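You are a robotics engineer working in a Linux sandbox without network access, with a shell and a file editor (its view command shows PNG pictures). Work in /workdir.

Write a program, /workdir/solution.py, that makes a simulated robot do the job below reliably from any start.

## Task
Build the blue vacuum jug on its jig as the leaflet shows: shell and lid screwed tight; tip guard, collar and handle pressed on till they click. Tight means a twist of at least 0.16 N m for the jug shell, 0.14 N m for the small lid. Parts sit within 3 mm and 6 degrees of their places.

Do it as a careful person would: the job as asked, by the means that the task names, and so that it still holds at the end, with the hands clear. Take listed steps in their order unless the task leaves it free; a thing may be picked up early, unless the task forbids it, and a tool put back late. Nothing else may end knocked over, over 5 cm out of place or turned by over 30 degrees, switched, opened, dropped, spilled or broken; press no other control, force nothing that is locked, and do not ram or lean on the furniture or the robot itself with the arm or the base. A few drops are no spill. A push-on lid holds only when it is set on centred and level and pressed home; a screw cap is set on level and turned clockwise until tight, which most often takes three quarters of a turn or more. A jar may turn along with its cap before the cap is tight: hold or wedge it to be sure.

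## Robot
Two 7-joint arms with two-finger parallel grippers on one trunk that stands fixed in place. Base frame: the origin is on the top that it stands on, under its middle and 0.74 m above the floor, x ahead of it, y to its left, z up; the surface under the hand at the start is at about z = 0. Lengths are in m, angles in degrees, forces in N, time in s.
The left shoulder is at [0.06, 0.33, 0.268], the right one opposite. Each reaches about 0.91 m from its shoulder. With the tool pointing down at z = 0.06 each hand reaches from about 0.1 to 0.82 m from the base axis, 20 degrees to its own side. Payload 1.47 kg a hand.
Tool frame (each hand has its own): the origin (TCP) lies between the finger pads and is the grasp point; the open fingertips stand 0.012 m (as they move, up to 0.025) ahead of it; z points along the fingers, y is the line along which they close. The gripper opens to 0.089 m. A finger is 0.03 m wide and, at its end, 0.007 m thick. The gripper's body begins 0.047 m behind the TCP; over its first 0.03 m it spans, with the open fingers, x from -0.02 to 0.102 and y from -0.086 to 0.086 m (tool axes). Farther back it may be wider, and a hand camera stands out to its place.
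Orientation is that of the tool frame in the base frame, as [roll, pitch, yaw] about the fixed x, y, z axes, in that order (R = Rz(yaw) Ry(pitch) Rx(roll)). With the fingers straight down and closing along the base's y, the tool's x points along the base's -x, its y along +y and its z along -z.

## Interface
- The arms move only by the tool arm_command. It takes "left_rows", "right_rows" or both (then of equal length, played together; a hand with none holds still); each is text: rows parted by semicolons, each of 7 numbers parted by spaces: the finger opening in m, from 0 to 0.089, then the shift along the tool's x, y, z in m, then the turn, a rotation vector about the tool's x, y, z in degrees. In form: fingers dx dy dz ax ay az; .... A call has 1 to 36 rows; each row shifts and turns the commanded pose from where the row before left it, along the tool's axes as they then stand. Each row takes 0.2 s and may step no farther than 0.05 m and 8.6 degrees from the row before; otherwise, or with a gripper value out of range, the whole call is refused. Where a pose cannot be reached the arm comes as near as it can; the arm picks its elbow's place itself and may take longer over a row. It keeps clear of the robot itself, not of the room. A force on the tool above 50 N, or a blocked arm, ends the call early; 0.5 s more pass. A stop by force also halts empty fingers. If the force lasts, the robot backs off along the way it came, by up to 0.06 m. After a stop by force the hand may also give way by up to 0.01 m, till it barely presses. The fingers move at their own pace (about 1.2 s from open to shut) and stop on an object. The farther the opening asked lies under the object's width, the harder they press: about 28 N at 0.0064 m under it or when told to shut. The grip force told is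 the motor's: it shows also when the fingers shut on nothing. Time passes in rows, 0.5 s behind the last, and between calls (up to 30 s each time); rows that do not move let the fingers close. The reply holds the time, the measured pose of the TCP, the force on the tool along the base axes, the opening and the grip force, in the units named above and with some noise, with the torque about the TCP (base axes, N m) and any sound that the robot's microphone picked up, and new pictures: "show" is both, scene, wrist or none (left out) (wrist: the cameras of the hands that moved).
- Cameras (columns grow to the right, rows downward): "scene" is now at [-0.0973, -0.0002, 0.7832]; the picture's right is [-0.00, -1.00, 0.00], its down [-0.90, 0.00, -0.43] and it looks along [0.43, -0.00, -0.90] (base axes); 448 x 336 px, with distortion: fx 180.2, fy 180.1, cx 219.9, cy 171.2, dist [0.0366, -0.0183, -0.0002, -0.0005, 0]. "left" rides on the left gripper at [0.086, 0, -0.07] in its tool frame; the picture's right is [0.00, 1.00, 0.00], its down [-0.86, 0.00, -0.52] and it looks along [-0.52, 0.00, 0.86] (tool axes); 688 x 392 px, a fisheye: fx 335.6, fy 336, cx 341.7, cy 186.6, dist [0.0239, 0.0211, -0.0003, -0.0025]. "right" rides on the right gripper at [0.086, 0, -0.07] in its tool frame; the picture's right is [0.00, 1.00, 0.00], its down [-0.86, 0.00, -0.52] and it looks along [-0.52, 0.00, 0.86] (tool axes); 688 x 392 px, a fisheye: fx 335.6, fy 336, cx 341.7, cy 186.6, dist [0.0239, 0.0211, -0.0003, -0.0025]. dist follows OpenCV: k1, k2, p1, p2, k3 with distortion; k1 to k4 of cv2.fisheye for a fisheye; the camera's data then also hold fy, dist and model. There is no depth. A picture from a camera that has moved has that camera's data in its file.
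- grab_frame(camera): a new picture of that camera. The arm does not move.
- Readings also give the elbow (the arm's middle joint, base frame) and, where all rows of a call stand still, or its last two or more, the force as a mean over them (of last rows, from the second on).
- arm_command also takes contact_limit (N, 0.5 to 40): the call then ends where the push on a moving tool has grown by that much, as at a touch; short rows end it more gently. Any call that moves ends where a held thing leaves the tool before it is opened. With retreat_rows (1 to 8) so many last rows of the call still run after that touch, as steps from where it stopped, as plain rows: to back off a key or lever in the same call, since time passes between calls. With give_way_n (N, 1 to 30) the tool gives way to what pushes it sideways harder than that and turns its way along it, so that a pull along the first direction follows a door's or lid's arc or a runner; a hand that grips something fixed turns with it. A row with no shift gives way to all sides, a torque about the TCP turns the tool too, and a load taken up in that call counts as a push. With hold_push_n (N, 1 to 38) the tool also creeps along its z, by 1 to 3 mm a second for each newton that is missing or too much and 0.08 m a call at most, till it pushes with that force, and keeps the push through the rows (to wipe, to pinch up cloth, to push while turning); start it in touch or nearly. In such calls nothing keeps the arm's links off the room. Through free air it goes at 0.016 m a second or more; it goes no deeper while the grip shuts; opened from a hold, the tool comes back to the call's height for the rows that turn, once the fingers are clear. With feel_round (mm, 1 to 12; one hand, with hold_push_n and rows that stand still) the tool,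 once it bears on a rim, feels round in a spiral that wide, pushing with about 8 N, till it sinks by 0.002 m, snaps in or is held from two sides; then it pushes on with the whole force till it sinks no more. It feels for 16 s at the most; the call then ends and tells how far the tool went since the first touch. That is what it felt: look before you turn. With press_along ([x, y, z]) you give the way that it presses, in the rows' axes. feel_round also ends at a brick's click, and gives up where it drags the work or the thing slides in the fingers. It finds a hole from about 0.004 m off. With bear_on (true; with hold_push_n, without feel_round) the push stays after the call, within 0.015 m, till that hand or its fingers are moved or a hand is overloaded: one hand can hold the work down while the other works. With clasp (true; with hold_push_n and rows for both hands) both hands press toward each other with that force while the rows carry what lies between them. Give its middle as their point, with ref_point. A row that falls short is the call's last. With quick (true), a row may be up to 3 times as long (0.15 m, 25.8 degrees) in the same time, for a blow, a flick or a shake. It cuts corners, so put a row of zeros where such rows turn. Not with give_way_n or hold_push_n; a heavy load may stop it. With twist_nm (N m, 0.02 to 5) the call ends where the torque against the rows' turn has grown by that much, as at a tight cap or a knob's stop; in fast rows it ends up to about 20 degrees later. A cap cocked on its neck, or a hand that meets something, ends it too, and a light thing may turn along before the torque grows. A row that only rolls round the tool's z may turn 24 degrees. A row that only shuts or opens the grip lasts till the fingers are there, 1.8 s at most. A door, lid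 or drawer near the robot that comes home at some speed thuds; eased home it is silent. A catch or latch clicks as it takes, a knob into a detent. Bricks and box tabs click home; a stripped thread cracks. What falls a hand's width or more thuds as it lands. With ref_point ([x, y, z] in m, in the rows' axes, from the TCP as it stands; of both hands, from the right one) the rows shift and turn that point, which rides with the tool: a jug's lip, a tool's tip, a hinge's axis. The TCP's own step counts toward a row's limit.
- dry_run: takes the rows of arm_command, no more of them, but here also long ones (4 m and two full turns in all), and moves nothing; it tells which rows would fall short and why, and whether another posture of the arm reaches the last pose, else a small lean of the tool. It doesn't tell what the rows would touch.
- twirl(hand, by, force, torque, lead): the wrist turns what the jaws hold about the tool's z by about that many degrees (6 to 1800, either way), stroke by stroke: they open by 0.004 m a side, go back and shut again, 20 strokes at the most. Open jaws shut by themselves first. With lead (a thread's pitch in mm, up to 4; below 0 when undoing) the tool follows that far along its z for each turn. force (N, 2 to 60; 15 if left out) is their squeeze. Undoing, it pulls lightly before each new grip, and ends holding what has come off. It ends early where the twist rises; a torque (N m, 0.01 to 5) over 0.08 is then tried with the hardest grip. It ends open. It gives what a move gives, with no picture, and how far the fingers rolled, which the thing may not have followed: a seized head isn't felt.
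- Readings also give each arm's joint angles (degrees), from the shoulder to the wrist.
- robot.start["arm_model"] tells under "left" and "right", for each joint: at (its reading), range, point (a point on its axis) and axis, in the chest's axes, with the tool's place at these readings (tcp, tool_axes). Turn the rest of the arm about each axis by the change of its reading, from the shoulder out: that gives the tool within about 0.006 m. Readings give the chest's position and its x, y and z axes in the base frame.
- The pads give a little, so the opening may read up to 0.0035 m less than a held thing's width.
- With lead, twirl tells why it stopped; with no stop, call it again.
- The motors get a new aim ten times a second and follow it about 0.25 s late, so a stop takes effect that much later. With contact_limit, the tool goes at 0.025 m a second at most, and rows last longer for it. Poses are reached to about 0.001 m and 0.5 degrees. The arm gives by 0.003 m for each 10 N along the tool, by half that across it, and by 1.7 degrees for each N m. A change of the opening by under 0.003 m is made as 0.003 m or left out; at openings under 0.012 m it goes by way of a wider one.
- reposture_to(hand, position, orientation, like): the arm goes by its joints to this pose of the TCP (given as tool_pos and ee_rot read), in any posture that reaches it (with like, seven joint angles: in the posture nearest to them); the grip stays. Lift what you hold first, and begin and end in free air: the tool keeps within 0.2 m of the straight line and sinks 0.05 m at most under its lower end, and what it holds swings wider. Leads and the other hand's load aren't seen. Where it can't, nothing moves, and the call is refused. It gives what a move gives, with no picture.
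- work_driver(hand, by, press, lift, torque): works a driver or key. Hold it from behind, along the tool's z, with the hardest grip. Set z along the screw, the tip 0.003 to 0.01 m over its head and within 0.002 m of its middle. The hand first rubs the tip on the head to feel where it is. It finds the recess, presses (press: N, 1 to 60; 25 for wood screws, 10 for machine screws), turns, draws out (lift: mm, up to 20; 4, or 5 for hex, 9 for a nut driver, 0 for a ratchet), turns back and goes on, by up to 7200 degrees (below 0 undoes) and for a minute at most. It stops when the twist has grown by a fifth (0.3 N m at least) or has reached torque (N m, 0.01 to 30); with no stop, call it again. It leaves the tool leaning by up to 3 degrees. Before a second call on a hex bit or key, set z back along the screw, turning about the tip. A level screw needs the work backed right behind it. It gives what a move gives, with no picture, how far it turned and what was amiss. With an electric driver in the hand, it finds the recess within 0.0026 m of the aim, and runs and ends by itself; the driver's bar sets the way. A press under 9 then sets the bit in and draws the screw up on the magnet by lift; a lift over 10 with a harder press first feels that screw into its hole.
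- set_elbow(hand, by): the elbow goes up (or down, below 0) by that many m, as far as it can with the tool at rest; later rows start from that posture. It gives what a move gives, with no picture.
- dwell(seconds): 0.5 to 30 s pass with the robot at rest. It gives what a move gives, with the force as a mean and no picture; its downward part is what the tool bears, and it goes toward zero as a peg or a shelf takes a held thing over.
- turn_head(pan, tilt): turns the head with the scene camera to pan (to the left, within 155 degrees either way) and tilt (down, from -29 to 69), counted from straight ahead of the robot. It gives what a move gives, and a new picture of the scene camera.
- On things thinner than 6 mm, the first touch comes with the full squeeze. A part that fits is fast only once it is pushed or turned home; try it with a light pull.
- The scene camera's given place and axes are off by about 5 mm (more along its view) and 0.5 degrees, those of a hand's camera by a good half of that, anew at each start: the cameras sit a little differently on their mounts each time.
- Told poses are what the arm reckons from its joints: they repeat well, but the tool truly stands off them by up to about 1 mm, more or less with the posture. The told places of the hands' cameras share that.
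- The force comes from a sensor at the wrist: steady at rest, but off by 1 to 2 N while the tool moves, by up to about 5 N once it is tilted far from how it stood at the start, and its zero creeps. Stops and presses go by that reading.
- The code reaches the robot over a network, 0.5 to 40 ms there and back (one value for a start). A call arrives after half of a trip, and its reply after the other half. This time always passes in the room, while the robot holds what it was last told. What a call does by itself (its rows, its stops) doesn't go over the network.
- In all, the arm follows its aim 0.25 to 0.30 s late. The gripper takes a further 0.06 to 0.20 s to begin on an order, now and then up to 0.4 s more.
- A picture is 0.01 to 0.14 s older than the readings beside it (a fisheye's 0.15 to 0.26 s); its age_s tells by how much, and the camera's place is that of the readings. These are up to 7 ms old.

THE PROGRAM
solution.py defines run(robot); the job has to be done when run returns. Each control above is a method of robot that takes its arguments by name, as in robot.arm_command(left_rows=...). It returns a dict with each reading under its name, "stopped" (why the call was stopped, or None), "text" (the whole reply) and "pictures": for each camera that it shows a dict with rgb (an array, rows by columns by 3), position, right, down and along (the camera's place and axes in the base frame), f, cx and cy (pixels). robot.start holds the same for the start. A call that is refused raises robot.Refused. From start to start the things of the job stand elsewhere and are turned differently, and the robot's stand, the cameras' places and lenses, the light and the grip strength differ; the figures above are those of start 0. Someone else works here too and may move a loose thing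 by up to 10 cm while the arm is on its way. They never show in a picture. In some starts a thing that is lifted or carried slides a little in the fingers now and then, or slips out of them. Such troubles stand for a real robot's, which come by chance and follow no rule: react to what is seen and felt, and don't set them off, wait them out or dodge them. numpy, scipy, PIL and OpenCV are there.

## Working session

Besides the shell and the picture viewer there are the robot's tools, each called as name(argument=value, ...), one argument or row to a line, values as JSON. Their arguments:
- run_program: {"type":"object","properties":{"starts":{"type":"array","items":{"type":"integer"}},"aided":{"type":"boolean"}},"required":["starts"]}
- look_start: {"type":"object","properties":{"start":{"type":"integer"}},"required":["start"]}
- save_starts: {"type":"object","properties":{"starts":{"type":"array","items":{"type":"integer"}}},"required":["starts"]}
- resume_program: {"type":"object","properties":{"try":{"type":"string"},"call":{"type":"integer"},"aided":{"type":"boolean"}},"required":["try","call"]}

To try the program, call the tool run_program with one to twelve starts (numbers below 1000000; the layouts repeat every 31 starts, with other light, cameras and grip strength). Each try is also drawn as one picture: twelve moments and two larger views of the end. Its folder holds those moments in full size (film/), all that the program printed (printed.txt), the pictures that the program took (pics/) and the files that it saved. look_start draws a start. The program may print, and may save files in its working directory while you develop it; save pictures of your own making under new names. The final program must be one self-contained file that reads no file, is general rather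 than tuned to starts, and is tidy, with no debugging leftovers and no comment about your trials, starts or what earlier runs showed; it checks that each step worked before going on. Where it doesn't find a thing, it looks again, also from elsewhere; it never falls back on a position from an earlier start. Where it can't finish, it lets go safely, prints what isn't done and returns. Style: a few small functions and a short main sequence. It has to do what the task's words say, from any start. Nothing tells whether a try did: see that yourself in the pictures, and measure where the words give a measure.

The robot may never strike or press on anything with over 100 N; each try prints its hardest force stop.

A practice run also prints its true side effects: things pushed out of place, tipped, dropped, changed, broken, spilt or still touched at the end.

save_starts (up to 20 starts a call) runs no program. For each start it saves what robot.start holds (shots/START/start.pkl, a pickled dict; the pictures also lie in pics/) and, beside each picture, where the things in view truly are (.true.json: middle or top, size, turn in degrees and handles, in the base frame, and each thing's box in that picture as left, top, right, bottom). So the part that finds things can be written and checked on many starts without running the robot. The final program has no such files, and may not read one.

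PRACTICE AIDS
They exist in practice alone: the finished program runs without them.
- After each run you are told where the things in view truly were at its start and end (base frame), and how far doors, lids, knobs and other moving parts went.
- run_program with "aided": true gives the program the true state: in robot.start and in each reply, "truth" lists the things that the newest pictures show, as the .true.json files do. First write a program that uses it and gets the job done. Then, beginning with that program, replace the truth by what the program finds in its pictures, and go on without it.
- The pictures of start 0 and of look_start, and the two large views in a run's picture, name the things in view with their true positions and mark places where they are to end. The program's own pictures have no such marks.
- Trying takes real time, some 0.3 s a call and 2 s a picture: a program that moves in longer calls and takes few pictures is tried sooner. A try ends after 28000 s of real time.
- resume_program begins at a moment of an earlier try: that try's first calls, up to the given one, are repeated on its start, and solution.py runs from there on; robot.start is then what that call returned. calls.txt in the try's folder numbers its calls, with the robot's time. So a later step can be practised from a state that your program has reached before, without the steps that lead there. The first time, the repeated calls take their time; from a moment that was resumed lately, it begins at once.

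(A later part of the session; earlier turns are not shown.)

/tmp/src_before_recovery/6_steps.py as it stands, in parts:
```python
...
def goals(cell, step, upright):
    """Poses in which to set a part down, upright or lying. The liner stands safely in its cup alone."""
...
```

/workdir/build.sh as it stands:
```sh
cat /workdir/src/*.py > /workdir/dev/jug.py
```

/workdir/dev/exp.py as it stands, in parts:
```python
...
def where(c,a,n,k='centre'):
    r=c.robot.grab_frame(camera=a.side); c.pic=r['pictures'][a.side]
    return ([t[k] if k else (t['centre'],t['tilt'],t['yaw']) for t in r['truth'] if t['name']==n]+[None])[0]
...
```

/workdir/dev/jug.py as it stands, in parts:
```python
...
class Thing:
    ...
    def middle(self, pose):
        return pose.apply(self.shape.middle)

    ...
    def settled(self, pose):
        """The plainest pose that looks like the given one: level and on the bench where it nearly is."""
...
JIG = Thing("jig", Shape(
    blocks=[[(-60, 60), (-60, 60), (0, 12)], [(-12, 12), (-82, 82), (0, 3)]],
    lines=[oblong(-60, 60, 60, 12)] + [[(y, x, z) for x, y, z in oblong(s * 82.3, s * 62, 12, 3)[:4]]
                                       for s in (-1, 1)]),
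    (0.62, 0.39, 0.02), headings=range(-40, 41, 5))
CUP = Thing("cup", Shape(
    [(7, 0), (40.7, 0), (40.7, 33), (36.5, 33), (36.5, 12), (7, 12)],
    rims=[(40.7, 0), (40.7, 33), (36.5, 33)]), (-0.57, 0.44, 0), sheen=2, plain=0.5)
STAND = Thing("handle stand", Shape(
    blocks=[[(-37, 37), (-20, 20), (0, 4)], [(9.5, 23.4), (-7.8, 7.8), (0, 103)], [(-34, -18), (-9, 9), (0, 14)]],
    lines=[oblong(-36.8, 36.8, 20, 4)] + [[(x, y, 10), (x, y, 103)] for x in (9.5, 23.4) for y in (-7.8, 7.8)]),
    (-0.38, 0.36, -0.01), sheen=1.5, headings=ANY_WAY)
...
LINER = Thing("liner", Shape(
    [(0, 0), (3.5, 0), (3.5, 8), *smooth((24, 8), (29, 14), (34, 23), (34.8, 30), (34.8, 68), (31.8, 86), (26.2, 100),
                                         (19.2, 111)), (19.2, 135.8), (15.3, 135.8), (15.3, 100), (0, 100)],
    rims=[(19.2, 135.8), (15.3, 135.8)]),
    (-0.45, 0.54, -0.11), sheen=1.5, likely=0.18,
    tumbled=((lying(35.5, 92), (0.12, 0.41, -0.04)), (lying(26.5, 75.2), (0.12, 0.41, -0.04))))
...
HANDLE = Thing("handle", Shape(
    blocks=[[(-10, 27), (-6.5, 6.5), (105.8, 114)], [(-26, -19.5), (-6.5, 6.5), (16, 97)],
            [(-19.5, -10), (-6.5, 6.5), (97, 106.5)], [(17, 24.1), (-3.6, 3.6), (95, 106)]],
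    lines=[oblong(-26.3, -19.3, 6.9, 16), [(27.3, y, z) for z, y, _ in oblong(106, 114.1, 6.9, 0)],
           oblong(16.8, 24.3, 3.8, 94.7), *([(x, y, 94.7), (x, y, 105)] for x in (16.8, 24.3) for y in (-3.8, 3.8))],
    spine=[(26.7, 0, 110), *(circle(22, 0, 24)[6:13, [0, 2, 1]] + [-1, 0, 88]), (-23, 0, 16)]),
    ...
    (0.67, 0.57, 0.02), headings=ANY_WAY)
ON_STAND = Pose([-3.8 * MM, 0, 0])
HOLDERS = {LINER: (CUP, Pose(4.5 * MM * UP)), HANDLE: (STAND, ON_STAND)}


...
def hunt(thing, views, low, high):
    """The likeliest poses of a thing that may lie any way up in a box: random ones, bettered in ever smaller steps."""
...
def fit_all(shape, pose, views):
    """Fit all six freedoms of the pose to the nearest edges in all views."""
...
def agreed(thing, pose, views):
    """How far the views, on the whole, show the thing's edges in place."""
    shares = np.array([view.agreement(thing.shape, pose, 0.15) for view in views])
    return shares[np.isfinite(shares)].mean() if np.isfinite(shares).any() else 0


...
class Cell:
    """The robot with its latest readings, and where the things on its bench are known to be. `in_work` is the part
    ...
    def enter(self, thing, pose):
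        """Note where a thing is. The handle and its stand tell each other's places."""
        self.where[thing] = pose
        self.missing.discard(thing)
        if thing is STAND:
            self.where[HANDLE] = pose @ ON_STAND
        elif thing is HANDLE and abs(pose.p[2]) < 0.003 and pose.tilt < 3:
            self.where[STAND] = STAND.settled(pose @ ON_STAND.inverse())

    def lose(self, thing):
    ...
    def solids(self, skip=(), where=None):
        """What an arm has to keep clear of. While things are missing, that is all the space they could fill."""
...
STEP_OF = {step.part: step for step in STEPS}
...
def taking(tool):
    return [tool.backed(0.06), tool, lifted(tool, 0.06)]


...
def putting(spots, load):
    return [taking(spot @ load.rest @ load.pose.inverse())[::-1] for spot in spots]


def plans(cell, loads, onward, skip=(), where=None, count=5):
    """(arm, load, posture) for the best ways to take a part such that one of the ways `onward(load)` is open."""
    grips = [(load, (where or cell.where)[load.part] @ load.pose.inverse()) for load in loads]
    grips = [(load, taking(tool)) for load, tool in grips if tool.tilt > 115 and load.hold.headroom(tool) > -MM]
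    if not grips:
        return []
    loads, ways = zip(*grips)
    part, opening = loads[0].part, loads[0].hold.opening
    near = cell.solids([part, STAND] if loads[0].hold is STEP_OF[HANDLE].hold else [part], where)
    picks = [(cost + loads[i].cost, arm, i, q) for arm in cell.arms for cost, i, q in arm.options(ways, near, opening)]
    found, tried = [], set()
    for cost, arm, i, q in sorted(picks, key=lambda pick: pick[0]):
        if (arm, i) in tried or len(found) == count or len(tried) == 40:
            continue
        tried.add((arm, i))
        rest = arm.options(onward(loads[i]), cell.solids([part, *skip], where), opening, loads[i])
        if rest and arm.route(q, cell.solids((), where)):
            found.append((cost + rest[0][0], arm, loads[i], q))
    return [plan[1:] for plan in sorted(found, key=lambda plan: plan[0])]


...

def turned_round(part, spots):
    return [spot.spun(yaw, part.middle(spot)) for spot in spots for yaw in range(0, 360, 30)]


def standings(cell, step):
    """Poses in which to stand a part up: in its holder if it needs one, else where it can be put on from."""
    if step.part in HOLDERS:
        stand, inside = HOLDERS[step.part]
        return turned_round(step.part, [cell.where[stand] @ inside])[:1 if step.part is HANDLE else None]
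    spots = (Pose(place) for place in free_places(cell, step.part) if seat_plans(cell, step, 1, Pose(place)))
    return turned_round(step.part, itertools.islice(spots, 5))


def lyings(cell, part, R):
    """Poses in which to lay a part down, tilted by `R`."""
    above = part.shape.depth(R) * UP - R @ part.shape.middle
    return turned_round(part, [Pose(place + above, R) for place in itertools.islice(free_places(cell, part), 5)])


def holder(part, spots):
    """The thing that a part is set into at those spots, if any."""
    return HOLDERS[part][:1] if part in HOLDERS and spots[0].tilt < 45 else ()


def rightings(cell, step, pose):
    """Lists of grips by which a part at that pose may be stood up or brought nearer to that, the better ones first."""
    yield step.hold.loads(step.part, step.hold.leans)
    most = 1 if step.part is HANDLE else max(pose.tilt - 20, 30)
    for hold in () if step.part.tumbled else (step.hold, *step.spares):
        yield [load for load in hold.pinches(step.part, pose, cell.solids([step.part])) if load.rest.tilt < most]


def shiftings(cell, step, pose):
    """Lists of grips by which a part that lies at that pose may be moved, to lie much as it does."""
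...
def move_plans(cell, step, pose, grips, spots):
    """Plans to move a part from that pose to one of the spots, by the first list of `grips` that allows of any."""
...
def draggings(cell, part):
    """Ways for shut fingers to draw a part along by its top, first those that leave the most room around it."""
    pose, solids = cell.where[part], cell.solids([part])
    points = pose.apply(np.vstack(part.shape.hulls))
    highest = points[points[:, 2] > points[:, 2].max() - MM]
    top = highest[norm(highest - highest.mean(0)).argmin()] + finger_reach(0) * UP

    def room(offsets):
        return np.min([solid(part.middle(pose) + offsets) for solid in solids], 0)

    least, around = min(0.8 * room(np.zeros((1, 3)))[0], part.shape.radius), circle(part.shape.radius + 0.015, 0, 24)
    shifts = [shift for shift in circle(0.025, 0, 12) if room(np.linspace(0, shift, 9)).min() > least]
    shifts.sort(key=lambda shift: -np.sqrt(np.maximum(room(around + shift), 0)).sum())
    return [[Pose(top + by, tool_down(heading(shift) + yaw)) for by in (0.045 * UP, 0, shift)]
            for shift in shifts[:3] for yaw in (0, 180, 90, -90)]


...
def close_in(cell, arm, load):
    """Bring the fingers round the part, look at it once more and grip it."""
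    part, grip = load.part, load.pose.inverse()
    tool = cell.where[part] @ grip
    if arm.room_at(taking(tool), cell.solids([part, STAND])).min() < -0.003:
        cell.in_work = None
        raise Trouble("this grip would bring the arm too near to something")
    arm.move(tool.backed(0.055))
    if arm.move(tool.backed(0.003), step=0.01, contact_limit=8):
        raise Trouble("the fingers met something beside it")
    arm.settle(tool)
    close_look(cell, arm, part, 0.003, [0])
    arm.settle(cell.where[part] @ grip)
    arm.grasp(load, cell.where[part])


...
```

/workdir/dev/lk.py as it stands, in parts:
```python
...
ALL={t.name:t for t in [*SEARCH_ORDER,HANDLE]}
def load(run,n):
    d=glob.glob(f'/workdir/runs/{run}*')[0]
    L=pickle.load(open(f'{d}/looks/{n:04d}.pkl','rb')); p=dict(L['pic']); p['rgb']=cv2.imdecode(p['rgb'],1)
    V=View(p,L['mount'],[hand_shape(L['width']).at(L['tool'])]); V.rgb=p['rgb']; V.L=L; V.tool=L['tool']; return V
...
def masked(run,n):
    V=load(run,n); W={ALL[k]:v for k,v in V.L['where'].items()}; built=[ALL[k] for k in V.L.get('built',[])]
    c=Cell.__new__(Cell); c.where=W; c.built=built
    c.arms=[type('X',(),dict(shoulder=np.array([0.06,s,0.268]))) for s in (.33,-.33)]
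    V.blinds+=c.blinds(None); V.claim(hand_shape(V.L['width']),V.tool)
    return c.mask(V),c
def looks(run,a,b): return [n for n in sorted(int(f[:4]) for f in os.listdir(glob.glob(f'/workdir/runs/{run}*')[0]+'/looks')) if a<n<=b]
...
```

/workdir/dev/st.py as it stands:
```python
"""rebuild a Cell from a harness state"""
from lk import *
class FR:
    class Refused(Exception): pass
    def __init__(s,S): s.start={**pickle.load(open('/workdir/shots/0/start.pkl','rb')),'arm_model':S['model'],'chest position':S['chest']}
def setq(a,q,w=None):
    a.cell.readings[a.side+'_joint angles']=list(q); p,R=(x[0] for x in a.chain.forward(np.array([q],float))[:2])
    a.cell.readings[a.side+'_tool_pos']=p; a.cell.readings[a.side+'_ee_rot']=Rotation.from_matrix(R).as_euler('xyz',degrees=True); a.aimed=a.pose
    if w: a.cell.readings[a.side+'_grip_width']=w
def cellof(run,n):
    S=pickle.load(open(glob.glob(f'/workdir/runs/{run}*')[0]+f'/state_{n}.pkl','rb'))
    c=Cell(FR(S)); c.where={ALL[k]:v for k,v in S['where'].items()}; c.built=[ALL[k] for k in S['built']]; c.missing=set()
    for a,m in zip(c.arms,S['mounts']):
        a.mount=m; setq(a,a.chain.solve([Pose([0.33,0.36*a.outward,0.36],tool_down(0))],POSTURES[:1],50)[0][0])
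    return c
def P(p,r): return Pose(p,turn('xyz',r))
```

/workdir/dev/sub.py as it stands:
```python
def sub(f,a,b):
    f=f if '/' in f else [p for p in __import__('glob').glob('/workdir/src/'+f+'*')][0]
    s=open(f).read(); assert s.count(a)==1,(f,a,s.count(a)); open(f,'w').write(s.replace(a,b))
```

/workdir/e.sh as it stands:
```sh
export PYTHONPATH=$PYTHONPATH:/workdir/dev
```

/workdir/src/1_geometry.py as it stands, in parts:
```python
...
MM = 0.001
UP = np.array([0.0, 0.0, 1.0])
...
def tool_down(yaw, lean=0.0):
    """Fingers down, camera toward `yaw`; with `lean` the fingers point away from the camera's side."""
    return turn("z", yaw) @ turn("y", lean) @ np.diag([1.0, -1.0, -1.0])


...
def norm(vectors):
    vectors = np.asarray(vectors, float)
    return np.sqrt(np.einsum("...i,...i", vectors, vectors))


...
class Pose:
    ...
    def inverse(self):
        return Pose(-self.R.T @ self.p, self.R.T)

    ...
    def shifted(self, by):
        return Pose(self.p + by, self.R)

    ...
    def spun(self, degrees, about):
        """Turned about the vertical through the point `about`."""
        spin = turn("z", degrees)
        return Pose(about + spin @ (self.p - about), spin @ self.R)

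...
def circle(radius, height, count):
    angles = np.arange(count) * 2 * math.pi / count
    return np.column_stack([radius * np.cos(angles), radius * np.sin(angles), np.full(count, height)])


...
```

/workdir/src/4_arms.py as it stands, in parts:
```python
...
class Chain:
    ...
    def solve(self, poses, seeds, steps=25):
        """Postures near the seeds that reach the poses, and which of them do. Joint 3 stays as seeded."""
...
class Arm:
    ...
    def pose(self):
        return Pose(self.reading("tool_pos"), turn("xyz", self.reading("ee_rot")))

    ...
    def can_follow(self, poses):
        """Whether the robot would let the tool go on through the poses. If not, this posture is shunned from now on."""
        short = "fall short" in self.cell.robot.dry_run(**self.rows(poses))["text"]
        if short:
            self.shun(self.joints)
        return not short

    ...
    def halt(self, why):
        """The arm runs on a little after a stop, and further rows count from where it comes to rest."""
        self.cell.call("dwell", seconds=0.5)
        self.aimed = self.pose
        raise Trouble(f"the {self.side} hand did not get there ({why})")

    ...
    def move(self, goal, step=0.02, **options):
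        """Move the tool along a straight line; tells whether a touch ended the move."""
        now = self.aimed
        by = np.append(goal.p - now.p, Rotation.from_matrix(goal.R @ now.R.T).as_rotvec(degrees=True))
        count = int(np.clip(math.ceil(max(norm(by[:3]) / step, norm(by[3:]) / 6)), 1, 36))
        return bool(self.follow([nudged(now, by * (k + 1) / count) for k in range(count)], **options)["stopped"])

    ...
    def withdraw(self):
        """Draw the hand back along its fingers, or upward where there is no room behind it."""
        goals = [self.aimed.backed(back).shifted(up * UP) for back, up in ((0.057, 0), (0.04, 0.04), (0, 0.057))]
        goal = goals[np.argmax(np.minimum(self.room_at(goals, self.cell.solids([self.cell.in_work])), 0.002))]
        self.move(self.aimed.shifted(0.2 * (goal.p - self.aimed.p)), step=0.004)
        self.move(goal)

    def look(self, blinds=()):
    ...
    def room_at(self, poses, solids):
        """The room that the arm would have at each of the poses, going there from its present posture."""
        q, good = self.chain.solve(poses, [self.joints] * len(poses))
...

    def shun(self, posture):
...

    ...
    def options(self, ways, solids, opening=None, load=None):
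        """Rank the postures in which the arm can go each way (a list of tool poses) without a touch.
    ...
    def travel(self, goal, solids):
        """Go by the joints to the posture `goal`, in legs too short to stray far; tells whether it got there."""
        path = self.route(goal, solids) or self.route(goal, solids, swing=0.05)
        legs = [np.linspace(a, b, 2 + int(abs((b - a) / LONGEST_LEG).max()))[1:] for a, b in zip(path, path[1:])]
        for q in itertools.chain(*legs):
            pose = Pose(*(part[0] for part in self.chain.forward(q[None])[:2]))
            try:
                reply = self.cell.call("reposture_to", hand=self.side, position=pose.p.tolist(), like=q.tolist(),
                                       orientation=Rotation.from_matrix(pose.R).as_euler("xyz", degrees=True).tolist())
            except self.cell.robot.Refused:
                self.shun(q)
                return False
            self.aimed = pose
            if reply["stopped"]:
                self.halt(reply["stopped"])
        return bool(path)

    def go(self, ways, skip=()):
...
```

```bash
cd /workdir; . ./e.sh; grep -v '^ *[0-9]* *[0-9]*s    \. ' runs/079_start321/log.txt | cut -c1-220 | tail -60; ls runs/079_start321/; ls runs/079_start321/looks | tail -5
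```

```text
199  445s scan handle at [ 0.54 -0.38  0.02] h0.16 [0.53, 0.0, 0.0, 0.0] [ 495.  -396.6    7.3] t89.6 y-91.9 | err [-0.6 -1.7 -0.3] truth t90 y-93.0
213  469s scan handle at [ 0.55 -0.4   0.  ] h0.015 [0.55, 0.55, 0.55, 0.55] [ 495.3 -395.9    6.5] t89.6 y-92.2 | err [-0.3 -1.4 -1. ] truth t90 y-93.0
215  473s recover handle [ 495.3 -395.9    6.7] t89.6 y-92.2
215  478s restage handle False [ 495.3 -395.9    6.7] t89.6 y-92.2
218  483s PRINT drawing the handle into the open
237  512s scan handle at [ 0.55 -0.4   0.02] h0.16 [0.52, 0.0, 0.0, 0.0] [ 507.4 -418.5    7.2] t89.7 y-92.0 | err [-0.1 -1.8 -0.4] truth t90 y-93.0
251  537s scan handle at [ 0.56 -0.42  0.  ] h0.015 [0.55, 0.55, 0.55, 0.55] [ 507.7 -418.     6.7] t89.5 y-92.3 | err [ 0.1 -1.5 -0.7] truth t90 y-93.0
253  542s recover handle [ 507.7 -418.     6.6] t89.5 y-92.3
253  547s restage handle False [ 507.7 -418.     6.6] t89.5 y-92.3
256  554s PRINT drawing the handle into the open
274  585s scan handle at [ 0.56 -0.42  0.02] h0.16 [0.54, 0.14, 0.0, 0.0] [ 519.6 -440.2    7. ] t89.6 y-92.0 | err [ 0.  -1.5 -0.5] truth t90 y-93.0
287  610s scan handle at [ 0.58 -0.44  0.  ] h0.015 [0.56, 0.56, 0.56, 0.56] [ 519.7 -439.7    6.8] t89.6 y-92.2 | err [ 0.1 -1.1 -0.8] truth t90 y-93.0
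289  615s recover handle [ 519.7 -439.7    6.7] t89.6 y-92.2
289  620s restage handle False [ 519.7 -439.7    6.7] t89.6 y-92.2
292  627s PRINT drawing the handle into the open
310  656s scan handle at [ 0.58 -0.44  0.02] h0.16 [0.54, 0.0, 0.0, 0.0] [ 531.6 -462.4    7.3] t89.5 y-92.1 | err [-0.9 -1.8 -0.1] truth t90 y-93.0
323  680s scan handle at [ 0.59 -0.46  0.  ] h0.015 [0.55, 0.55, 0.55, 0.55] [ 532.  -462.     7.1] t89.8 y-92.3 | err [-0.6 -1.6 -0.6] truth t90 y-93.0
325  685s recover handle [ 532.  -462.     6.7] t89.8 y-92.3
325  690s restage handle False [ 532.  -462.     6.7] t89.8 y-92.3
328  697s PRINT drawing the handle into the open
346  728s scan handle at [ 0.59 -0.46  0.02] h0.16 [0.54, 0.3, 0.0, 0.0] [ 543.8 -484.     8.1] t90.0 y-92.1 | err [-0.8 -1.4  0.1] truth t90 y-93.0
359  751s scan handle at [ 0.6  -0.49  0.  ] h0.015 [0.54, 0.54, 0.54, 0.54] [ 544.1 -483.3    6.9] t89.8 y-92.3 | err [-0.5 -0.9 -0.9] truth t90 y-93.0
361  757s recover handle [ 544.1 -483.3    6.9] t89.8 y-92.3
361  762s restage handle False [ 544.1 -483.3    6.9] t89.8 y-92.3
364  768s PRINT drawing the handle into the open
382  795s scan handle at [ 0.6  -0.49  0.02] h0.16 [0.53, 0.0, 0.0, 0.0] [ 556.2 -506.2    7.6] t89.8 y-92.2 | err [-0.4 -1.7 -0.1] truth t90 y-93.0
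395  818s scan handle at [ 0.61 -0.51  0.  ] h0.015 [0.56, 0.56, 0.56, 0.55] [ 556.2 -505.8    7.1] t89.7 y-92.3 | err [-0.3 -1.4 -0.7] truth t90 y-93.0
397  822s recover handle [ 556.2 -505.8    6.8] t89.7 y-92.3
397  827s restage handle False [ 556.2 -505.8    6.8] t89.7 y-92.3
400  832s PRINT drawing the handle into the open
418  859s scan handle at [ 0.61 -0.51  0.02] h0.16 [0.53, 0.0, 0.0, 0.0] [ 568.9 -528.1    7.2] t89.6 y-92.1 | err [-0.7 -1.5 -0.4] truth t90 y-93.0
431  881s scan handle at [ 0.63 -0.53  0.  ] h0.015 [0.55, 0.55, 0.55, 0.55] [ 569.  -527.5    7.1] t89.6 y-92.4 | err [-0.6 -1.2 -0.5] truth t90 y-93.0
433  885s recover handle [ 569.  -527.5    6.7] t89.6 y-92.4
433  890s restage handle False [ 569.  -527.5    6.7] t89.6 y-92.4
436  897s PRINT drawing the handle into the open
454  928s scan handle at [ 0.63 -0.53  0.02] h0.16 [0.54, 0.19, 0.15, 0.12] [ 581.  -550.3    7.3] t89.5 y-92.3 | err [-0.6 -1.8 -0.1] truth t90 y-93.0
467  950s scan handle at [ 0.64 -0.55  0.  ] h0.015 [0.54, 0.54, 0.54, 0.54] [ 581.3 -549.7    7. ] t89.5 y-92.6 | err [-0.3 -1.5 -0.5] truth t90 y-93.0
469  956s recover handle [ 581.3 -549.7    6.7] t89.5 y-92.6
469  961s restage handle False [ 581.3 -549.7    6.7] t89.5 y-92.6
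472  967s PRINT drawing the handle into the open
490  993s scan handle at [ 0.64 -0.55  0.02] h0.16 [0.54, 0.0, 0.0, 0.0] [ 593.2 -572.     6.8] t89.3 y-92.3 | err [-0.3 -1.6 -0.4] truth t90 y-93.0
503 1013s scan handle at [ 0.65 -0.57  0.  ] h0.015 [0.56, 0.56, 0.56, 0.56] [ 593.2 -571.3    6.5] t89.3 y-92.6 | err [-0.3 -1.2 -0.7] truth t90 y-93.0
505 1016s recover handle [ 593.2 -571.3    6.6] t89.3 y-92.6
505 1021s restage handle False [ 593.2 -571.3    6.6] t89.3 y-92.6
508 1028s PRINT drawing the handle into the open
526 1057s scan handle at [ 0.65 -0.57  0.02] h0.16 [0.55, 0.53, 0.22, 0.0] [ 602.8 -589.     4.9] t89.1 y-92.7 | err [ 0.3 -1.2 -0. ] truth t90 y-93.0
539 1080s scan handle at [ 0.66 -0.59 -0.  ] h0.015 [0.55, 0.55, 0.55, 0.55] [ 602.8 -588.8    5.8] t89.6 y-92.8 | err [ 0.3 -1.   0.3] truth t90 y-93.0
541 1085s recover handle [ 602.8 -588.8    8.4] t89.6 y-92.8
541 1094s restage handle False [ 602.8 -588.8    8.4] t89.6 y-92.8
544 1102s PRINT drawing the handle into the open
562 1132s scan handle at [ 0.66 -0.59  0.02] h0.16 [0.24, 0.23, 0.0, 0.0] [ 611.9 -592.7   26.6] t89.7 y91.3 | err [-1.6  6.7 43.9] truth t90 y-180.0
575 1157s scan handle at [ 0.67 -0.59 -0.  ] h0.015 [0.31, 0.28, 0.27, 0.27] [ 613.3 -610.9   28. ] t91.9 y-85.0 | err [ -0.3 -10.5  42.8] truth t90 y-180.0
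577 1163s recover handle [ 613.3 -610.9   29.4] t91.9 y-85.0
577 1163s restage handle False [ 613.3 -610.9   29.4] t91.9 y-85.0
579 1168s PRINT no arm can reach it
579 1168s restage handle False [ 613.3 -610.9   29.4] t91.9 y-85.0
581 1171s PRINT no arm can reach it
581 1172s restage handle False [ 613.3 -610.9   29.4] t91.9 y-85.0
583 1174s PRINT no arm can reach it
583 1174s END
calls.txt
film
film.png
log.txt
looks
pics
printed.txt
solution.py
0562.pkl
0567.pkl
0570.pkl
0572.pkl
0575.pkl
```

```bash
cd /workdir; . ./e.sh; cat >> dev/st.py <<'EOF'
def cellat(run,n):
    """cell from the `where` of a look; arm model from start 0"""
    L=pickle.load(open(glob.glob(f'/workdir/runs/{run}*')[0]+f'/looks/{n:04d}.pkl','rb'))
    s0=pickle.load(open('/workdir/shots/0/start.pkl','rb'))
    c=Cell(FR(dict(model=s0['arm_model'],chest=s0['chest position']))); c.where={ALL[k]:v for k,v in L['where'].items()}; c.built=[ALL[k] for k in L.get('built',[])]; c.missing=set()
    for a in c.arms: setq(a,a.chain.solve([Pose([0.33,0.36*a.outward,0.36],tool_down(0))],POSTURES[:1],50)[0][0])
    return c
EOF
grep -v '^ *[0-9]* *[0-9]*s    \. ' runs/079_start321/log.txt | cut -c1-200 | sed -n 20,50p
cat > dev/t40.py <<'EOF'
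from st import *
import time
c=cellat('079_start321',213)
for k,v in c.where.items(): print(k.name,(v.p*1000).round(),round(v.yaw))
V=load('079_start321',213)
# refit pose
Vs=[masked('079_start321',k)[0] for k in looks('079_start321',199,213)]
th=HANDLE
mid=np.array([.55,-.4,0]); half=np.array([.015,.015,.006])
p=max((fit_all(th.shape,p,Vs) for p in hunt(th,Vs,np.maximum(mid-half,[-1,-1,0]),mid+half)),key=lambda p:agreed(th,p,Vs))
p=th.settled(p); print(p.p,p.R)
c.where[HANDLE]=p; step=STEP_OF[HANDLE]
stands=standings(c,step)
for i,loads in enumerate(rightings(c,step,p)):
    print('right',i,len(loads))
    if loads and i:
        ways=[taking(p@l.pose.inverse()) for l in loads]
        for a in c.arms: print(a.side,'take',len(a.options(ways,c.solids([HANDLE]),loads[0].hold.opening)),'put',[len(a.options(putting(stands,l),c.solids([HANDLE,STAND]),l.hold.opening,l)) for l in loads])
        for l in loads: print(round((p@l.pose.inverse()).tilt),round((p@l.pose.inverse()).yaw),round(l.pose.inverse().tilt))
for i,loads in enumerate(shiftings(c,step,p)): print('shift',i,len(loads))
spots=lyings(c,HANDLE,p.R); print(len(spots),[s.p.round(2) for s in spots[::12]])
t=time.time(); print([bool(move_plans(c,step,s,rightings,stands)) for s in spots[::2]],time.time()-t)
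pickle.dump(p,open('/tmp/p321.pkl','wb'))
EOF
python dev/t40.py
```

```text
 87  241s calibrate n=4 [-0.2 -2.6 -0.5] t0.2 y0.1 jig [280.    9.9   0. ] t0.0 y-0.0 [0.94, 0.92, 0.9, 0.83]
 89  244s take handle right lean 0 rest 0 0 cost 0.0 [ 14. -17.   0. 141.  -0.  56. 104.]
 93  252s close_look handle [0.03, 0.9] [ 415.2 -251.7    0. ] t0.0 y90.2 | err [ 0.2 -0.7  0.5] truth t0 y90.0
 97  258s close_look handle [0.9, 0.93] [ 415.1 -251.6    0. ] t0.0 y90.2 | err [ 0.1 -0.6  0.5] truth t0 y90.0
102  264s TAKEN from stand 0
105  270s DROP handle travel [ 0.476 -0.283  0.201] 0.137
105  270s PRINT injected travel
123  297s scan handle at [ 0.46 -0.29  0.02] h0.16 [0.46, 0.46, 0.2, 0.0] [ 471.  -353.     7.4] t89.5 y-91.8 | err [-0.5 -2.1  0. ] truth t90 y-93.0
137  322s scan handle at [ 0.53 -0.35  0.  ] h0.015 [0.56, 0.56, 0.56, 0.56] [ 470.8 -352.5    7.8] t90.2 y-91.9 | err [-0.7 -1.7 -0.4] truth t90 y-93.0
139  328s recover handle [ 470.8 -352.5    7.1] t90.2 y-91.9
139  335s restage handle False [ 470.8 -352.5    7.1] t90.2 y-91.9
142  342s PRINT drawing the handle into the open
160  371s scan handle at [ 0.53 -0.35  0.02] h0.16 [0.53, 0.53, 0.0, 0.0] [ 483.2 -374.6    7.1] t89.5 y-92.0 | err [-0.3 -1.8 -0.3] truth t90 y-93.0
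175  394s scan handle at [ 0.54 -0.38  0.  ] h0.015 [0.56, 0.56, 0.56, 0.56] [ 483.5 -374.2    7.6] t90.0 y-92.1 | err [-0.1 -1.5 -0.4] truth t90 y-93.0
177  399s recover handle [ 483.5 -374.2    7. ] t90.0 y-92.1
177  404s restage handle False [ 483.5 -374.2    7. ] t90.0 y-92.1
180  411s PRINT drawing the handle into the open
199  445s scan handle at [ 0.54 -0.38  0.02] h0.16 [0.53, 0.0, 0.0, 0.0] [ 495.  -396.6    7.3] t89.6 y-91.9 | err [-0.6 -1.7 -0.3] truth t90 y-93.0
213  469s scan handle at [ 0.55 -0.4   0.  ] h0.015 [0.55, 0.55, 0.55, 0.55] [ 495.3 -395.9    6.5] t89.6 y-92.2 | err [-0.3 -1.4 -1. ] truth t90 y-93.0
215  473s recover handle [ 495.3 -395.9    6.7] t89.6 y-92.2
215  478s restage handle False [ 495.3 -395.9    6.7] t89.6 y-92.2
218  483s PRINT drawing the handle into the open
237  512s scan handle at [ 0.55 -0.4   0.02] h0.16 [0.52, 0.0, 0.0, 0.0] [ 507.4 -418.5    7.2] t89.7 y-92.0 | err [-0.1 -1.8 -0.4] truth t90 y-93.0
251  537s scan handle at [ 0.56 -0.42  0.  ] h0.015 [0.55, 0.55, 0.55, 0.55] [ 507.7 -418.     6.7] t89.5 y-92.3 | err [ 0.1 -1.5 -0.7] truth t90 y-93.0
253  542s recover handle [ 507.7 -418.     6.6] t89.5 y-92.3
253  547s restage handle False [ 507.7 -418.     6.6] t89.5 y-92.3
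256  554s PRINT drawing the handle into the open
274  585s scan handle at [ 0.56 -0.42  0.02] h0.16 [0.54, 0.14, 0.0, 0.0] [ 519.6 -440.2    7. ] t89.6 y-92.0 | err [ 0.  -1.5 -0.5] truth t90 y-93.0
287  610s scan handle at [ 0.58 -0.44  0.  ] h0.015 [0.56, 0.56, 0.56, 0.56] [ 519.7 -439.7    6.8] t89.6 y-92.2 | err [ 0.1 -1.1 -0.8] truth t90 y-93.0
289  615s recover handle [ 519.7 -439.7    6.7] t89.6 y-92.2
289  620s restage handle False [ 519.7 -439.7    6.7] t89.6 y-92.2
jig [280.  10.   0.] 0
leaflet [490. -58.   0.] 2
shell [409. 170.  47.] 99
gasket [276. 163.   0.] 0
trim ring [ 324. -208.    0.] 0
strainer [ 419. -113.    0.] 0
lid [ 414. -389.    0.] -35
collar [ 225. -320.    0.] -86
base cap [ 73. 159.   0.] 0
cushion [235. 262.   0.] 0
tip guard [136. -50.   0.] 0
handle stand [ 415. -248.    0.] 90
liner [246. 495.   0.] 0
cup [406. 279.   0.] 0
[ 0.4953 -0.396   0.0066] [[-0.0378  0.0071  0.9993]
 [-0.9993  0.0064 -0.0378]
 [-0.0067 -1.      0.0068]]
right 0 2
right 1 0
right 2 5
left take 0 put [0, 0, 0, 0, 0]
right take 14 put [0, 0, 0, 0, 0]
155 -2 115
145 -2 125
125 178 145
135 178 135
145 178 125
right 3 0
shift 0 0
shift 1 30
shift 2 0
60 [array([0.36, 0.47, 0.01]), array([ 0.22, -0.49,  0.01]), array([ 0.12, -0.15,  0.01]), array([0.24, 0.37, 0.01]), array([0.42, 0.39, 0.01])]
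[False, False, False, False, False, False, False, False, False, False, False, False, False, False, False, False, False, False, False, False, False, False, False, False, False, False, False, False, False, False] 4.16274619102478
```

```bash
cd /workdir; . ./e.sh; cat > /tmp/ed.py <<'EOF'
from sub import sub
sub('4','''        goal = goals[np.argmax(np.minimum(self.room_at(goals, self.cell.solids([self.cell.in_work])), 0.002))]
        self.move(self.aimed.shifted(0.2 * (goal.p - self.aimed.p)), step=0.004)
        self.move(goal)
''','''        rooms = np.minimum(self.room_at(goals, self.cell.solids([self.cell.in_work])), 0.002)
        for room, goal in sorted(zip(rooms, goals), key=lambda pair: -pair[0]):
            if room > rooms.max() - 0.004 and self.can_follow([goal]):
                self.move(self.aimed.shifted(0.2 * (goal.p - self.aimed.p)), step=0.004)
                self.move(goal)
                return
''')
sub('4','''            if reply["stopped"]:
                self.halt(reply["stopped"])
        return bool(path)
''','''            if reply["stopped"] or norm(self.force) > 20:
                self.shun(goal)
                self.halt(reply["stopped"] or "it touches something")
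        return bool(path)
''')
sub('5','''        """Note where a thing is. The handle and its stand tell each other's places."""
''','''        """Note where a thing is. The stand is found with the handle on it."""
''')
sub('5','''        elif thing is HANDLE and abs(pose.p[2]) < 0.003 and pose.tilt < 3:
            self.where[STAND] = STAND.settled(pose @ ON_STAND.inverse())
''','')
sub('6','''def plans(cell, loads, onward, skip=(), where=None, count=5):''','''def around(cell, load, where):
    """What the hand has to keep clear of as it takes a part. The handle's top is gripped right above its stand."""
    on_stand = load.hold is STEP_OF[HANDLE].hold and where[HANDLE].tilt < 8
    return cell.solids([load.part, STAND] if on_stand else [load.part], where)


def plans(cell, loads, onward, skip, where, count=5):''')
sub('6','''    grips = [(load, (where or cell.where)[load.part] @ load.pose.inverse()) for load in loads]''','''    grips = [(load, where[load.part] @ load.pose.inverse()) for load in loads]''')
sub('6','''    part, opening = loads[0].part, loads[0].hold.opening
    near = cell.solids([part, STAND] if loads[0].hold is STEP_OF[HANDLE].hold else [part], where)
''','''    part, opening, near = loads[0].part, loads[0].hold.opening, around(cell, loads[0], where)
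''')
sub('7','''cell.solids([part, STAND])).min() < -0.003''','''around(cell, load, cell.where)).min() < -0.003''')
sub('6','''def turned_round(part, spots):
    return [spot.spun(yaw, part.middle(spot)) for spot in spots for yaw in range(0, 360, 30)]
''','''def turned_round(part, spots):
    return [spot.spun(yaw, part.middle(spot)) for spot in spots for yaw in range(0, 360, 30)]
''')
sub('6','''    if step.part in HOLDERS:
        stand, inside = HOLDERS[step.part]
        return turned_round(step.part, [cell.where[stand] @ inside])[:1 if step.part is HANDLE else None]
''','''    if step.part is HANDLE:
        return [cell.where[STAND] @ ON_STAND @ Pose().spun(yaw, PEG) for yaw in range(0, 360, 90)]
    if step.part is LINER:
        return turned_round(LINER, [cell.where[CUP] @ IN_CUP])
''')
sub('6','''    return HOLDERS[part][:1] if part in HOLDERS and spots[0].tilt < 45 else ()''','''    return {LINER: [CUP], HANDLE: [STAND]}.get(part, []) if spots[0].tilt < 45 else []''')
sub('2','''ON_STAND = Pose([-3.8 * MM, 0, 0])
HOLDERS = {LINER: (CUP, Pose(4.5 * MM * UP)), HANDLE: (STAND, ON_STAND)}
''','''IN_CUP, ON_STAND = Pose(4.5 * MM * UP), Pose([-3.8 * MM, 0, 0])
PEG = np.array([20.4 * MM, 0, 0])
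''')
sub('6','''    least, around = min(0.8 * room(np.zeros((1, 3)))[0], part.shape.radius), circle(part.shape.radius + 0.015, 0, 24)
    shifts = [shift for shift in circle(0.025, 0, 12) if room(np.linspace(0, shift, 9)).min() > least]
    shifts.sort(key=lambda shift: -np.sqrt(np.maximum(room(around + shift), 0)).sum())
''','''    least, ring = min(0.8 * room(np.zeros((1, 3)))[0], part.shape.radius), circle(part.shape.radius + 0.015, 0, 24)
    shifts = [shift for shift in circle(0.025, 0, 12) if room(np.linspace(0, shift, 9)).min() > least]
    shifts.sort(key=lambda by: 4 * norm(top + by - cell.where[JIG].p) - np.sqrt(room(ring + by).clip(0, 0.05)).sum())
''')
sub('6','''    """Ways for shut fingers to draw a part along by its top, first those that leave the most room around it."""''','''    """Ways for shut fingers to draw a part along by its top: into the open first, and then toward the jig."""''')
EOF
python /tmp/ed.py; grep -n "HOLDERS" src/*.py dev/*.py | grep -v "jug" ; cat src/1_geometry.py | sed -n 1,110p; sh build.sh; python dev/t40.py | tail -14
```

```text
import contextlib
import itertools
import math
import warnings
from dataclasses import dataclass, field, replace
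from functools import cached_property

import cv2
import numpy as np
from scipy.interpolate import PchipInterpolator
from scipy.sparse.csgraph import dijkstra
from scipy.spatial.transform import Rotation

warnings.filterwarnings("ignore", "Gimbal lock")

MM = 0.001
UP = np.array([0.0, 0.0, 1.0])
OPEN = 0.089
BENCH = np.array([(-0.04, 0.68), (-0.72, 0.84)])


class Trouble(Exception):
    """A step did not work out; the message says what was seen or felt."""


# ---------------------------------------------------------------- geometry

def turn(axis, degrees):
    return Rotation.from_euler(axis, degrees, degrees=True).as_matrix()


def tool_down(yaw, lean=0.0):
    """Fingers down, camera toward `yaw`; with `lean` the fingers point away from the camera's side."""
    return turn("z", yaw) @ turn("y", lean) @ np.diag([1.0, -1.0, -1.0])


def heading(vector):
    return math.degrees(math.atan2(vector[1], vector[0]))


def wrap(degrees):
    return (degrees + 180.0) % 360.0 - 180.0


def norm(vectors):
    vectors = np.asarray(vectors, float)
    return np.sqrt(np.einsum("...i,...i", vectors, vectors))


@dataclass
class Pose:
    p: np.ndarray = (0, 0, 0)
    R: np.ndarray = field(default_factory=lambda: np.eye(3))

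    def __post_init__(self):
        self.p = np.array(self.p, float)

    def __matmul__(self, other):
        return Pose(self.p + self.R @ other.p, self.R @ other.R)

    def inverse(self):
        return Pose(-self.R.T @ self.p, self.R.T)

    def apply(self, points):
        return np.asarray(points) @ self.R.T + self.p

    def shifted(self, by):
        return Pose(self.p + by, self.R)

    def backed(self, by):
        return self.shifted(-by * self.R[:, 2])

    def spun(self, degrees, about):
        """Turned about the vertical through the point `about`."""
        spin = turn("z", degrees)
        return Pose(about + spin @ (self.p - about), spin @ self.R)

    @property
    def yaw(self):
        return heading(self.R[:, 0])

    @property
    def angle(self):
        return math.degrees(Rotation.from_matrix(self.R).magnitude())

    @property
    def tilt(self):
        return math.degrees(math.acos(np.clip(self.R[2, 2], -1, 1)))


def cylinder(pose, radius, low, high):
    """Distance function of a cylinder along the z axis of `pose`."""
    def distance(points):
        local = (points - pose.p) @ pose.R
        side = np.hypot(local[..., 0], local[..., 1]) - radius
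        end = np.maximum(low - local[..., 2], local[..., 2] - high)
        return np.where((side > 0) & (end > 0), np.hypot(side, end), np.maximum(side, end))
    return distance


def polyhedron(pose, faces):
    """Distance function of the solid behind faces given as (normal x, y, z, offset)."""
    faces = np.array(faces, float)
    return lambda points: ((points - pose.p) @ pose.R @ faces[:, :3].T - faces[:, 3]).max(-1)


def nudged(pose, by):
    """The pose shifted (m) and turned (degrees) about its own origin, along and about the outer axes."""
    return Pose(pose.p + by[:3], Rotation.from_rotvec(by[3:], degrees=True).as_matrix() @ pose.R)

right 2 5
left take 0 put [5, 6, 7, 7, 3]
right take 14 put [9, 11, 13, 13, 2]
155 -2 115
145 -2 125
125 178 145
135 178 135
145 178 125
right 3 0
shift 0 0
shift 1 30
shift 2 0
60 [array([0.36, 0.47, 0.01]), array([ 0.22, -0.49,  0.01]), array([ 0.12, -0.15,  0.01]), array([0.24, 0.37, 0.01]), array([0.42, 0.39, 0.01])]
[True, False, True, True, True, True, True, True, False, True, True, True, True, True, True, True, False, True, True, True, False, False, True, True, True, True, True, True, True, True] 7.938156843185425
```

```bash
cd /workdir; . ./e.sh; for r in 323 325; do grep -v '^ *[0-9]* *[0-9]*s    \. ' runs/079_start$r/log.txt | cut -c1-190 | grep -A22 'DROP' | tail -28; echo; done
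```

```text
117  300s DROP handle travel [ 0.447 -0.264  0.2  ] 0.136
117  300s PRINT injected travel
135  327s scan handle at [ 0.43 -0.27  0.02] h0.16 [0.0, 0.0, 0.0, 0.0] [ 436.6 -285.3    8.2] t89.8 y118.3 | err [-0.6  1.3  0.3] truth t90 y119.0
148  352s scan handle at [ 0.36 -0.14  0.02] h0.16 [0.0, 0.0, 0.0, 0.0] [ 436.2 -285.9    9.4] t89.8 y118.4 | err [-1.1  0.7  1.6] truth t90 y119.0
161  375s scan handle at [ 0.36 -0.45  0.02] h0.16 [0.15, 0.1, 0.0, 0.0] [ 443.3 -315.9   57.2] t109.0 y126.6 | err [ -5.3 -19.1  28.1] truth t90 y119.0
176  399s scan handle at [ 0.58 -0.14  0.02] h0.16 [0.0, 0.0, 0.0, 0.0] [ 437.6 -288.1    2.4] t83.5 y118.0 | err [-0.7 -0.5  1.7] truth t90 y119.0
190  424s scan handle at [ 0.58 -0.45  0.02] h0.16 [0.23, 0.23, 0.23, 0.22] [ 445.4 -315.2   17. ] t76.8 y-87.3 | err [ 11.6 -41.3  23.7] truth t90 y119.0
203  449s scan handle at [ 0.5 -0.3 -0. ] h0.015 [0.0, 0.0, 0.0, 0.0] [ 450.7 -320.2   18.9] t79.3 y-77.9 | err [ 14.8 -38.8  22.9] truth t90 y119.0
217  474s scan handle at [ 0.12 -0.14  0.02] h0.16 [0.0, 0.0, 0.0, 0.0] [ 67.7 -48.   97.7] t135.6 y-117.2 | err [-457.   241.1   43.5] truth t90 y119.0
235  501s scan handle at [ 0.12 -0.45  0.02] h0.16 [0.0, -0.0, 0.0, 0.0] [  97.6 -626.3   16.8] t68.8 y164.3 | err [-336.4 -367.2   32.1] truth t90 y119.0
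250  526s scan handle at [0.36 0.16 0.02] h0.16 [0.2, 0.0, 0.0, 0.0] [319.   84.7  28.7] t90.0 y-179.5 | err [-174.5  276.2   20.7] truth t90 y119.0
263  550s scan handle at [0.32 0.03 0.  ] h0.015 [0.0, 0.0, 0.0, 0.0] [319.5  87.1  27.5] t89.5 y179.3 | err [-174.4  278.6   20. ] truth t90 y119.0
278  577s scan handle at [0.58 0.16 0.02] h0.16 [0.11, 0.0, 0.0, 0.0] [407.7  85.7  -0.6] t73.2 y161.8 | err [-66.9 400.4  10. ] truth t90 y119.0
292  605s scan handle at [0.12 0.16 0.02] h0.16 [0.26, 0.23, 0.2, 0.0] [66.9 30.6 76.7] t114.8 y-27.8 | err [-484.9  277.6   41.7] truth t90 y119.0
295  612s scan handle at [0.02 0.02 0.  ] h0.015 [] None 
306  631s scan handle at [0.36 0.47 0.02] h0.16 [0.0, 0.0, 0.0, 0.0] [432.8 633.2  24.9] t92.1 y-94.8 | err [-125.7  890.7   14.5] truth t90 y119.0
319  652s scan handle at [0.58 0.47 0.02] h0.16 [-0.0, 0.0, 0.0, 0.0] [710.2 356.1  22.1] t88.9 y-16.6 | err [215.5 676.6  15.4] truth t90 y119.0
340  686s scan handle at [0.12 0.47 0.02] h0.16 [0.0, 0.0, 0.0, 0.0] [219.2 639.4  53.3] t110.1 y-153.5 | err [-335.3  897.8   23.2] truth t90 y119.0
343  693s recover handle [66.9 30.6 76.7] t114.8 y-27.8
343  694s restage handle False [66.9 30.6 76.7] t114.8 y-27.8
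345  698s PRINT no arm can reach it
345  700s restage handle False [66.9 30.6 76.7] t114.8 y-27.8
347  703s PRINT no arm can reach it

194  447s restage handle True [ 363.7 -201.5    0. ] t0.0 y90.1
197  451s take handle right lean 0 rest 0 0 cost 0.0 [ 25. -24.   0. 147.   0.  57. 114.]
201  456s close_look handle [0.2, 0.93] [ 363.1 -201.8    0. ] t0.0 y88.6 | err [-0.9 -0.8 -0.5] truth t0 y88.0
205  461s close_look handle [0.85, 0.9] [ 362.9 -201.4    0. ] t0.0 y88.6 | err [-1.1 -0.4 -0.5] truth t0 y88.0
210  467s TAKEN from stand 1
212  470s DROP handle lift [ 0.363 -0.202  0.06 ] 0.031
212  470s PRINT injected lift
230  493s scan handle at [ 0.36 -0.2   0.02] h0.16 [0.0, 0.0, 0.0, 0.0] [ 360.6 -181.9    3. ] t11.3 y90.3 | err [-1.7  0.6 -0.7] truth t10 y90.0
243  518s scan handle at [ 0.36 -0.09  0.02] h0.16 [0.0, 0.0, 0.0, 0.0] [249.2  87.4 -12.2] t62.3 y-163.3 | err [-101.7  226.8  -49.2] truth t10 y90.0
256  541s scan handle at [ 0.36 -0.4   0.02] h0.16 [0.1, 0.0, 0.0, 0.0] [ 486.2 -569.5   25.4] t88.7 y85.6 | err [  57.7 -374.   -40.1] truth t10 y90.0
273  571s scan handle at [ 0.58 -0.09  0.02] h0.16 [0.0, 0.0, 0.0, 0.0] [640.6  71.6 -16.7] t66.0 y-87.4 | err [276.4 207.7 -57.5] truth t10 y90.0
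288  598s scan handle at [ 0.12 -0.09  0.02] h0.16 [0.0, 0.0, 0.0, 0.0] [-19.6 -29.8  25.1] t55.0 y102.7 | err [-333.1  180.9   -5. ] truth t10 y90.0
301  622s scan handle at [ 0.58 -0.4   0.02] h0.16 [0.0, 0.0, 0.0, 0.0] [ 656.3 -333.5  -11.1] t62.3 y-99.6 | err [ 295.3 -195.5  -48.1] truth t10 y90.0
306  631s scan handle at [ 0.12 -0.4   0.02] h0.16 [] None 
317  648s scan handle at [0.36 0.21 0.02] h0.16 [0.0, 0.0, 0.0, 0.0] [288.1 132.4  87. ] t132.1 y176.3 | err [-122.1  315.   -23.3] truth t10 y90.0
332  676s scan handle at [0.58 0.21 0.02] h0.16 [0.1, 0.1, 0.0, 0.0] [643.3  57.6 -13. ] t67.1 y87.8 | err [278.6 312.  -54.8] truth t10 y90.0
346  701s scan handle at [0.12 0.21 0.02] h0.16 [0.21, 0.18, 0.0, 0.0] [154.3 108.9  35.2] t90.9 y-84.7 | err [-145.2  303.8  -32.8] truth t10 y90.0
359  726s scan handle at [0.21 0.11 0.01] h0.015 [0.0, 0.0, 0.0, 0.0] [156.1 108.6  34.7] t91.5 y-79.9 | err [-143.4  304.   -34. ] truth t10 y90.0
372  749s scan handle at [0.36 0.52 0.02] h0.16 [0.0, 0.0, 0.0, 0.0] [515.1 391.3 106.1] t125.9 y166.8 | err [133.  537.3   1.3] truth t10 y90.0
385  770s scan handle at [0.58 0.52 0.02] h0.16 [0.16, 0.0, 0.0, 0.0] [662.3 444.9  47.4] t103.0 y-65.1 | err [297.4 577.1 -34.1] truth t10 y90.0
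398  795s scan handle at [0.12 0.52 0.02] h0.16 [0.0, 0.0, 0.0, 0.0] [ 19.3 681.9  23.3] t90.6 y-91.4 | err [-409.2  877.5  -44.4] truth t10 y90.0
401  801s recover TROUBLE the handle is not found [0.51, 0.11, nan, 0.25]
401  801s PRINT the handle is not found
412  817s scan handle at [ 0.36 -0.2   0.02] h0.16 [0.0, 0.0, 0.0, 0.0] [ 360.7 -181.8    3.1] t11.3 y90.1 | err [-1.6  0.7 -0.7] truth t10 y90.0
425  838s scan handle at [ 0.36 -0.09  0.02] h0.16 [0.23, 0.0, 0.0, 0.0] [ 358.4 -180.4    5.1] t12.1 y90.7 | err [-2.   1.5  1.2] truth t10 y90.0
438  860s scan handle at [ 0.36 -0.19  0.02] h0.015 [0.0, 0.0, 0.0, 0.0] [ 360.9 -182.1    3.1] t11.1 y90.2 | err [-1.4  0.6 -0.6] truth t10 y90.0
451  881s scan handle at [ 0.36 -0.4   0.02] h0.16 [0.0, 0.0, 0.0, 0.0] [ 486.6 -570.    25.3] t88.4 y84.3 | err [  58.1 -374.2  -40. ] truth t10 y90.0
468  908s scan handle at [ 0.58 -0.09  0.02] h0.16 [0.0, 0.0, 0.0, 0.0] [640.6  78.3 -17.9] t65.0 y-88.5 | err [276.3 214.8 -57.7] truth t10 y90.0
```

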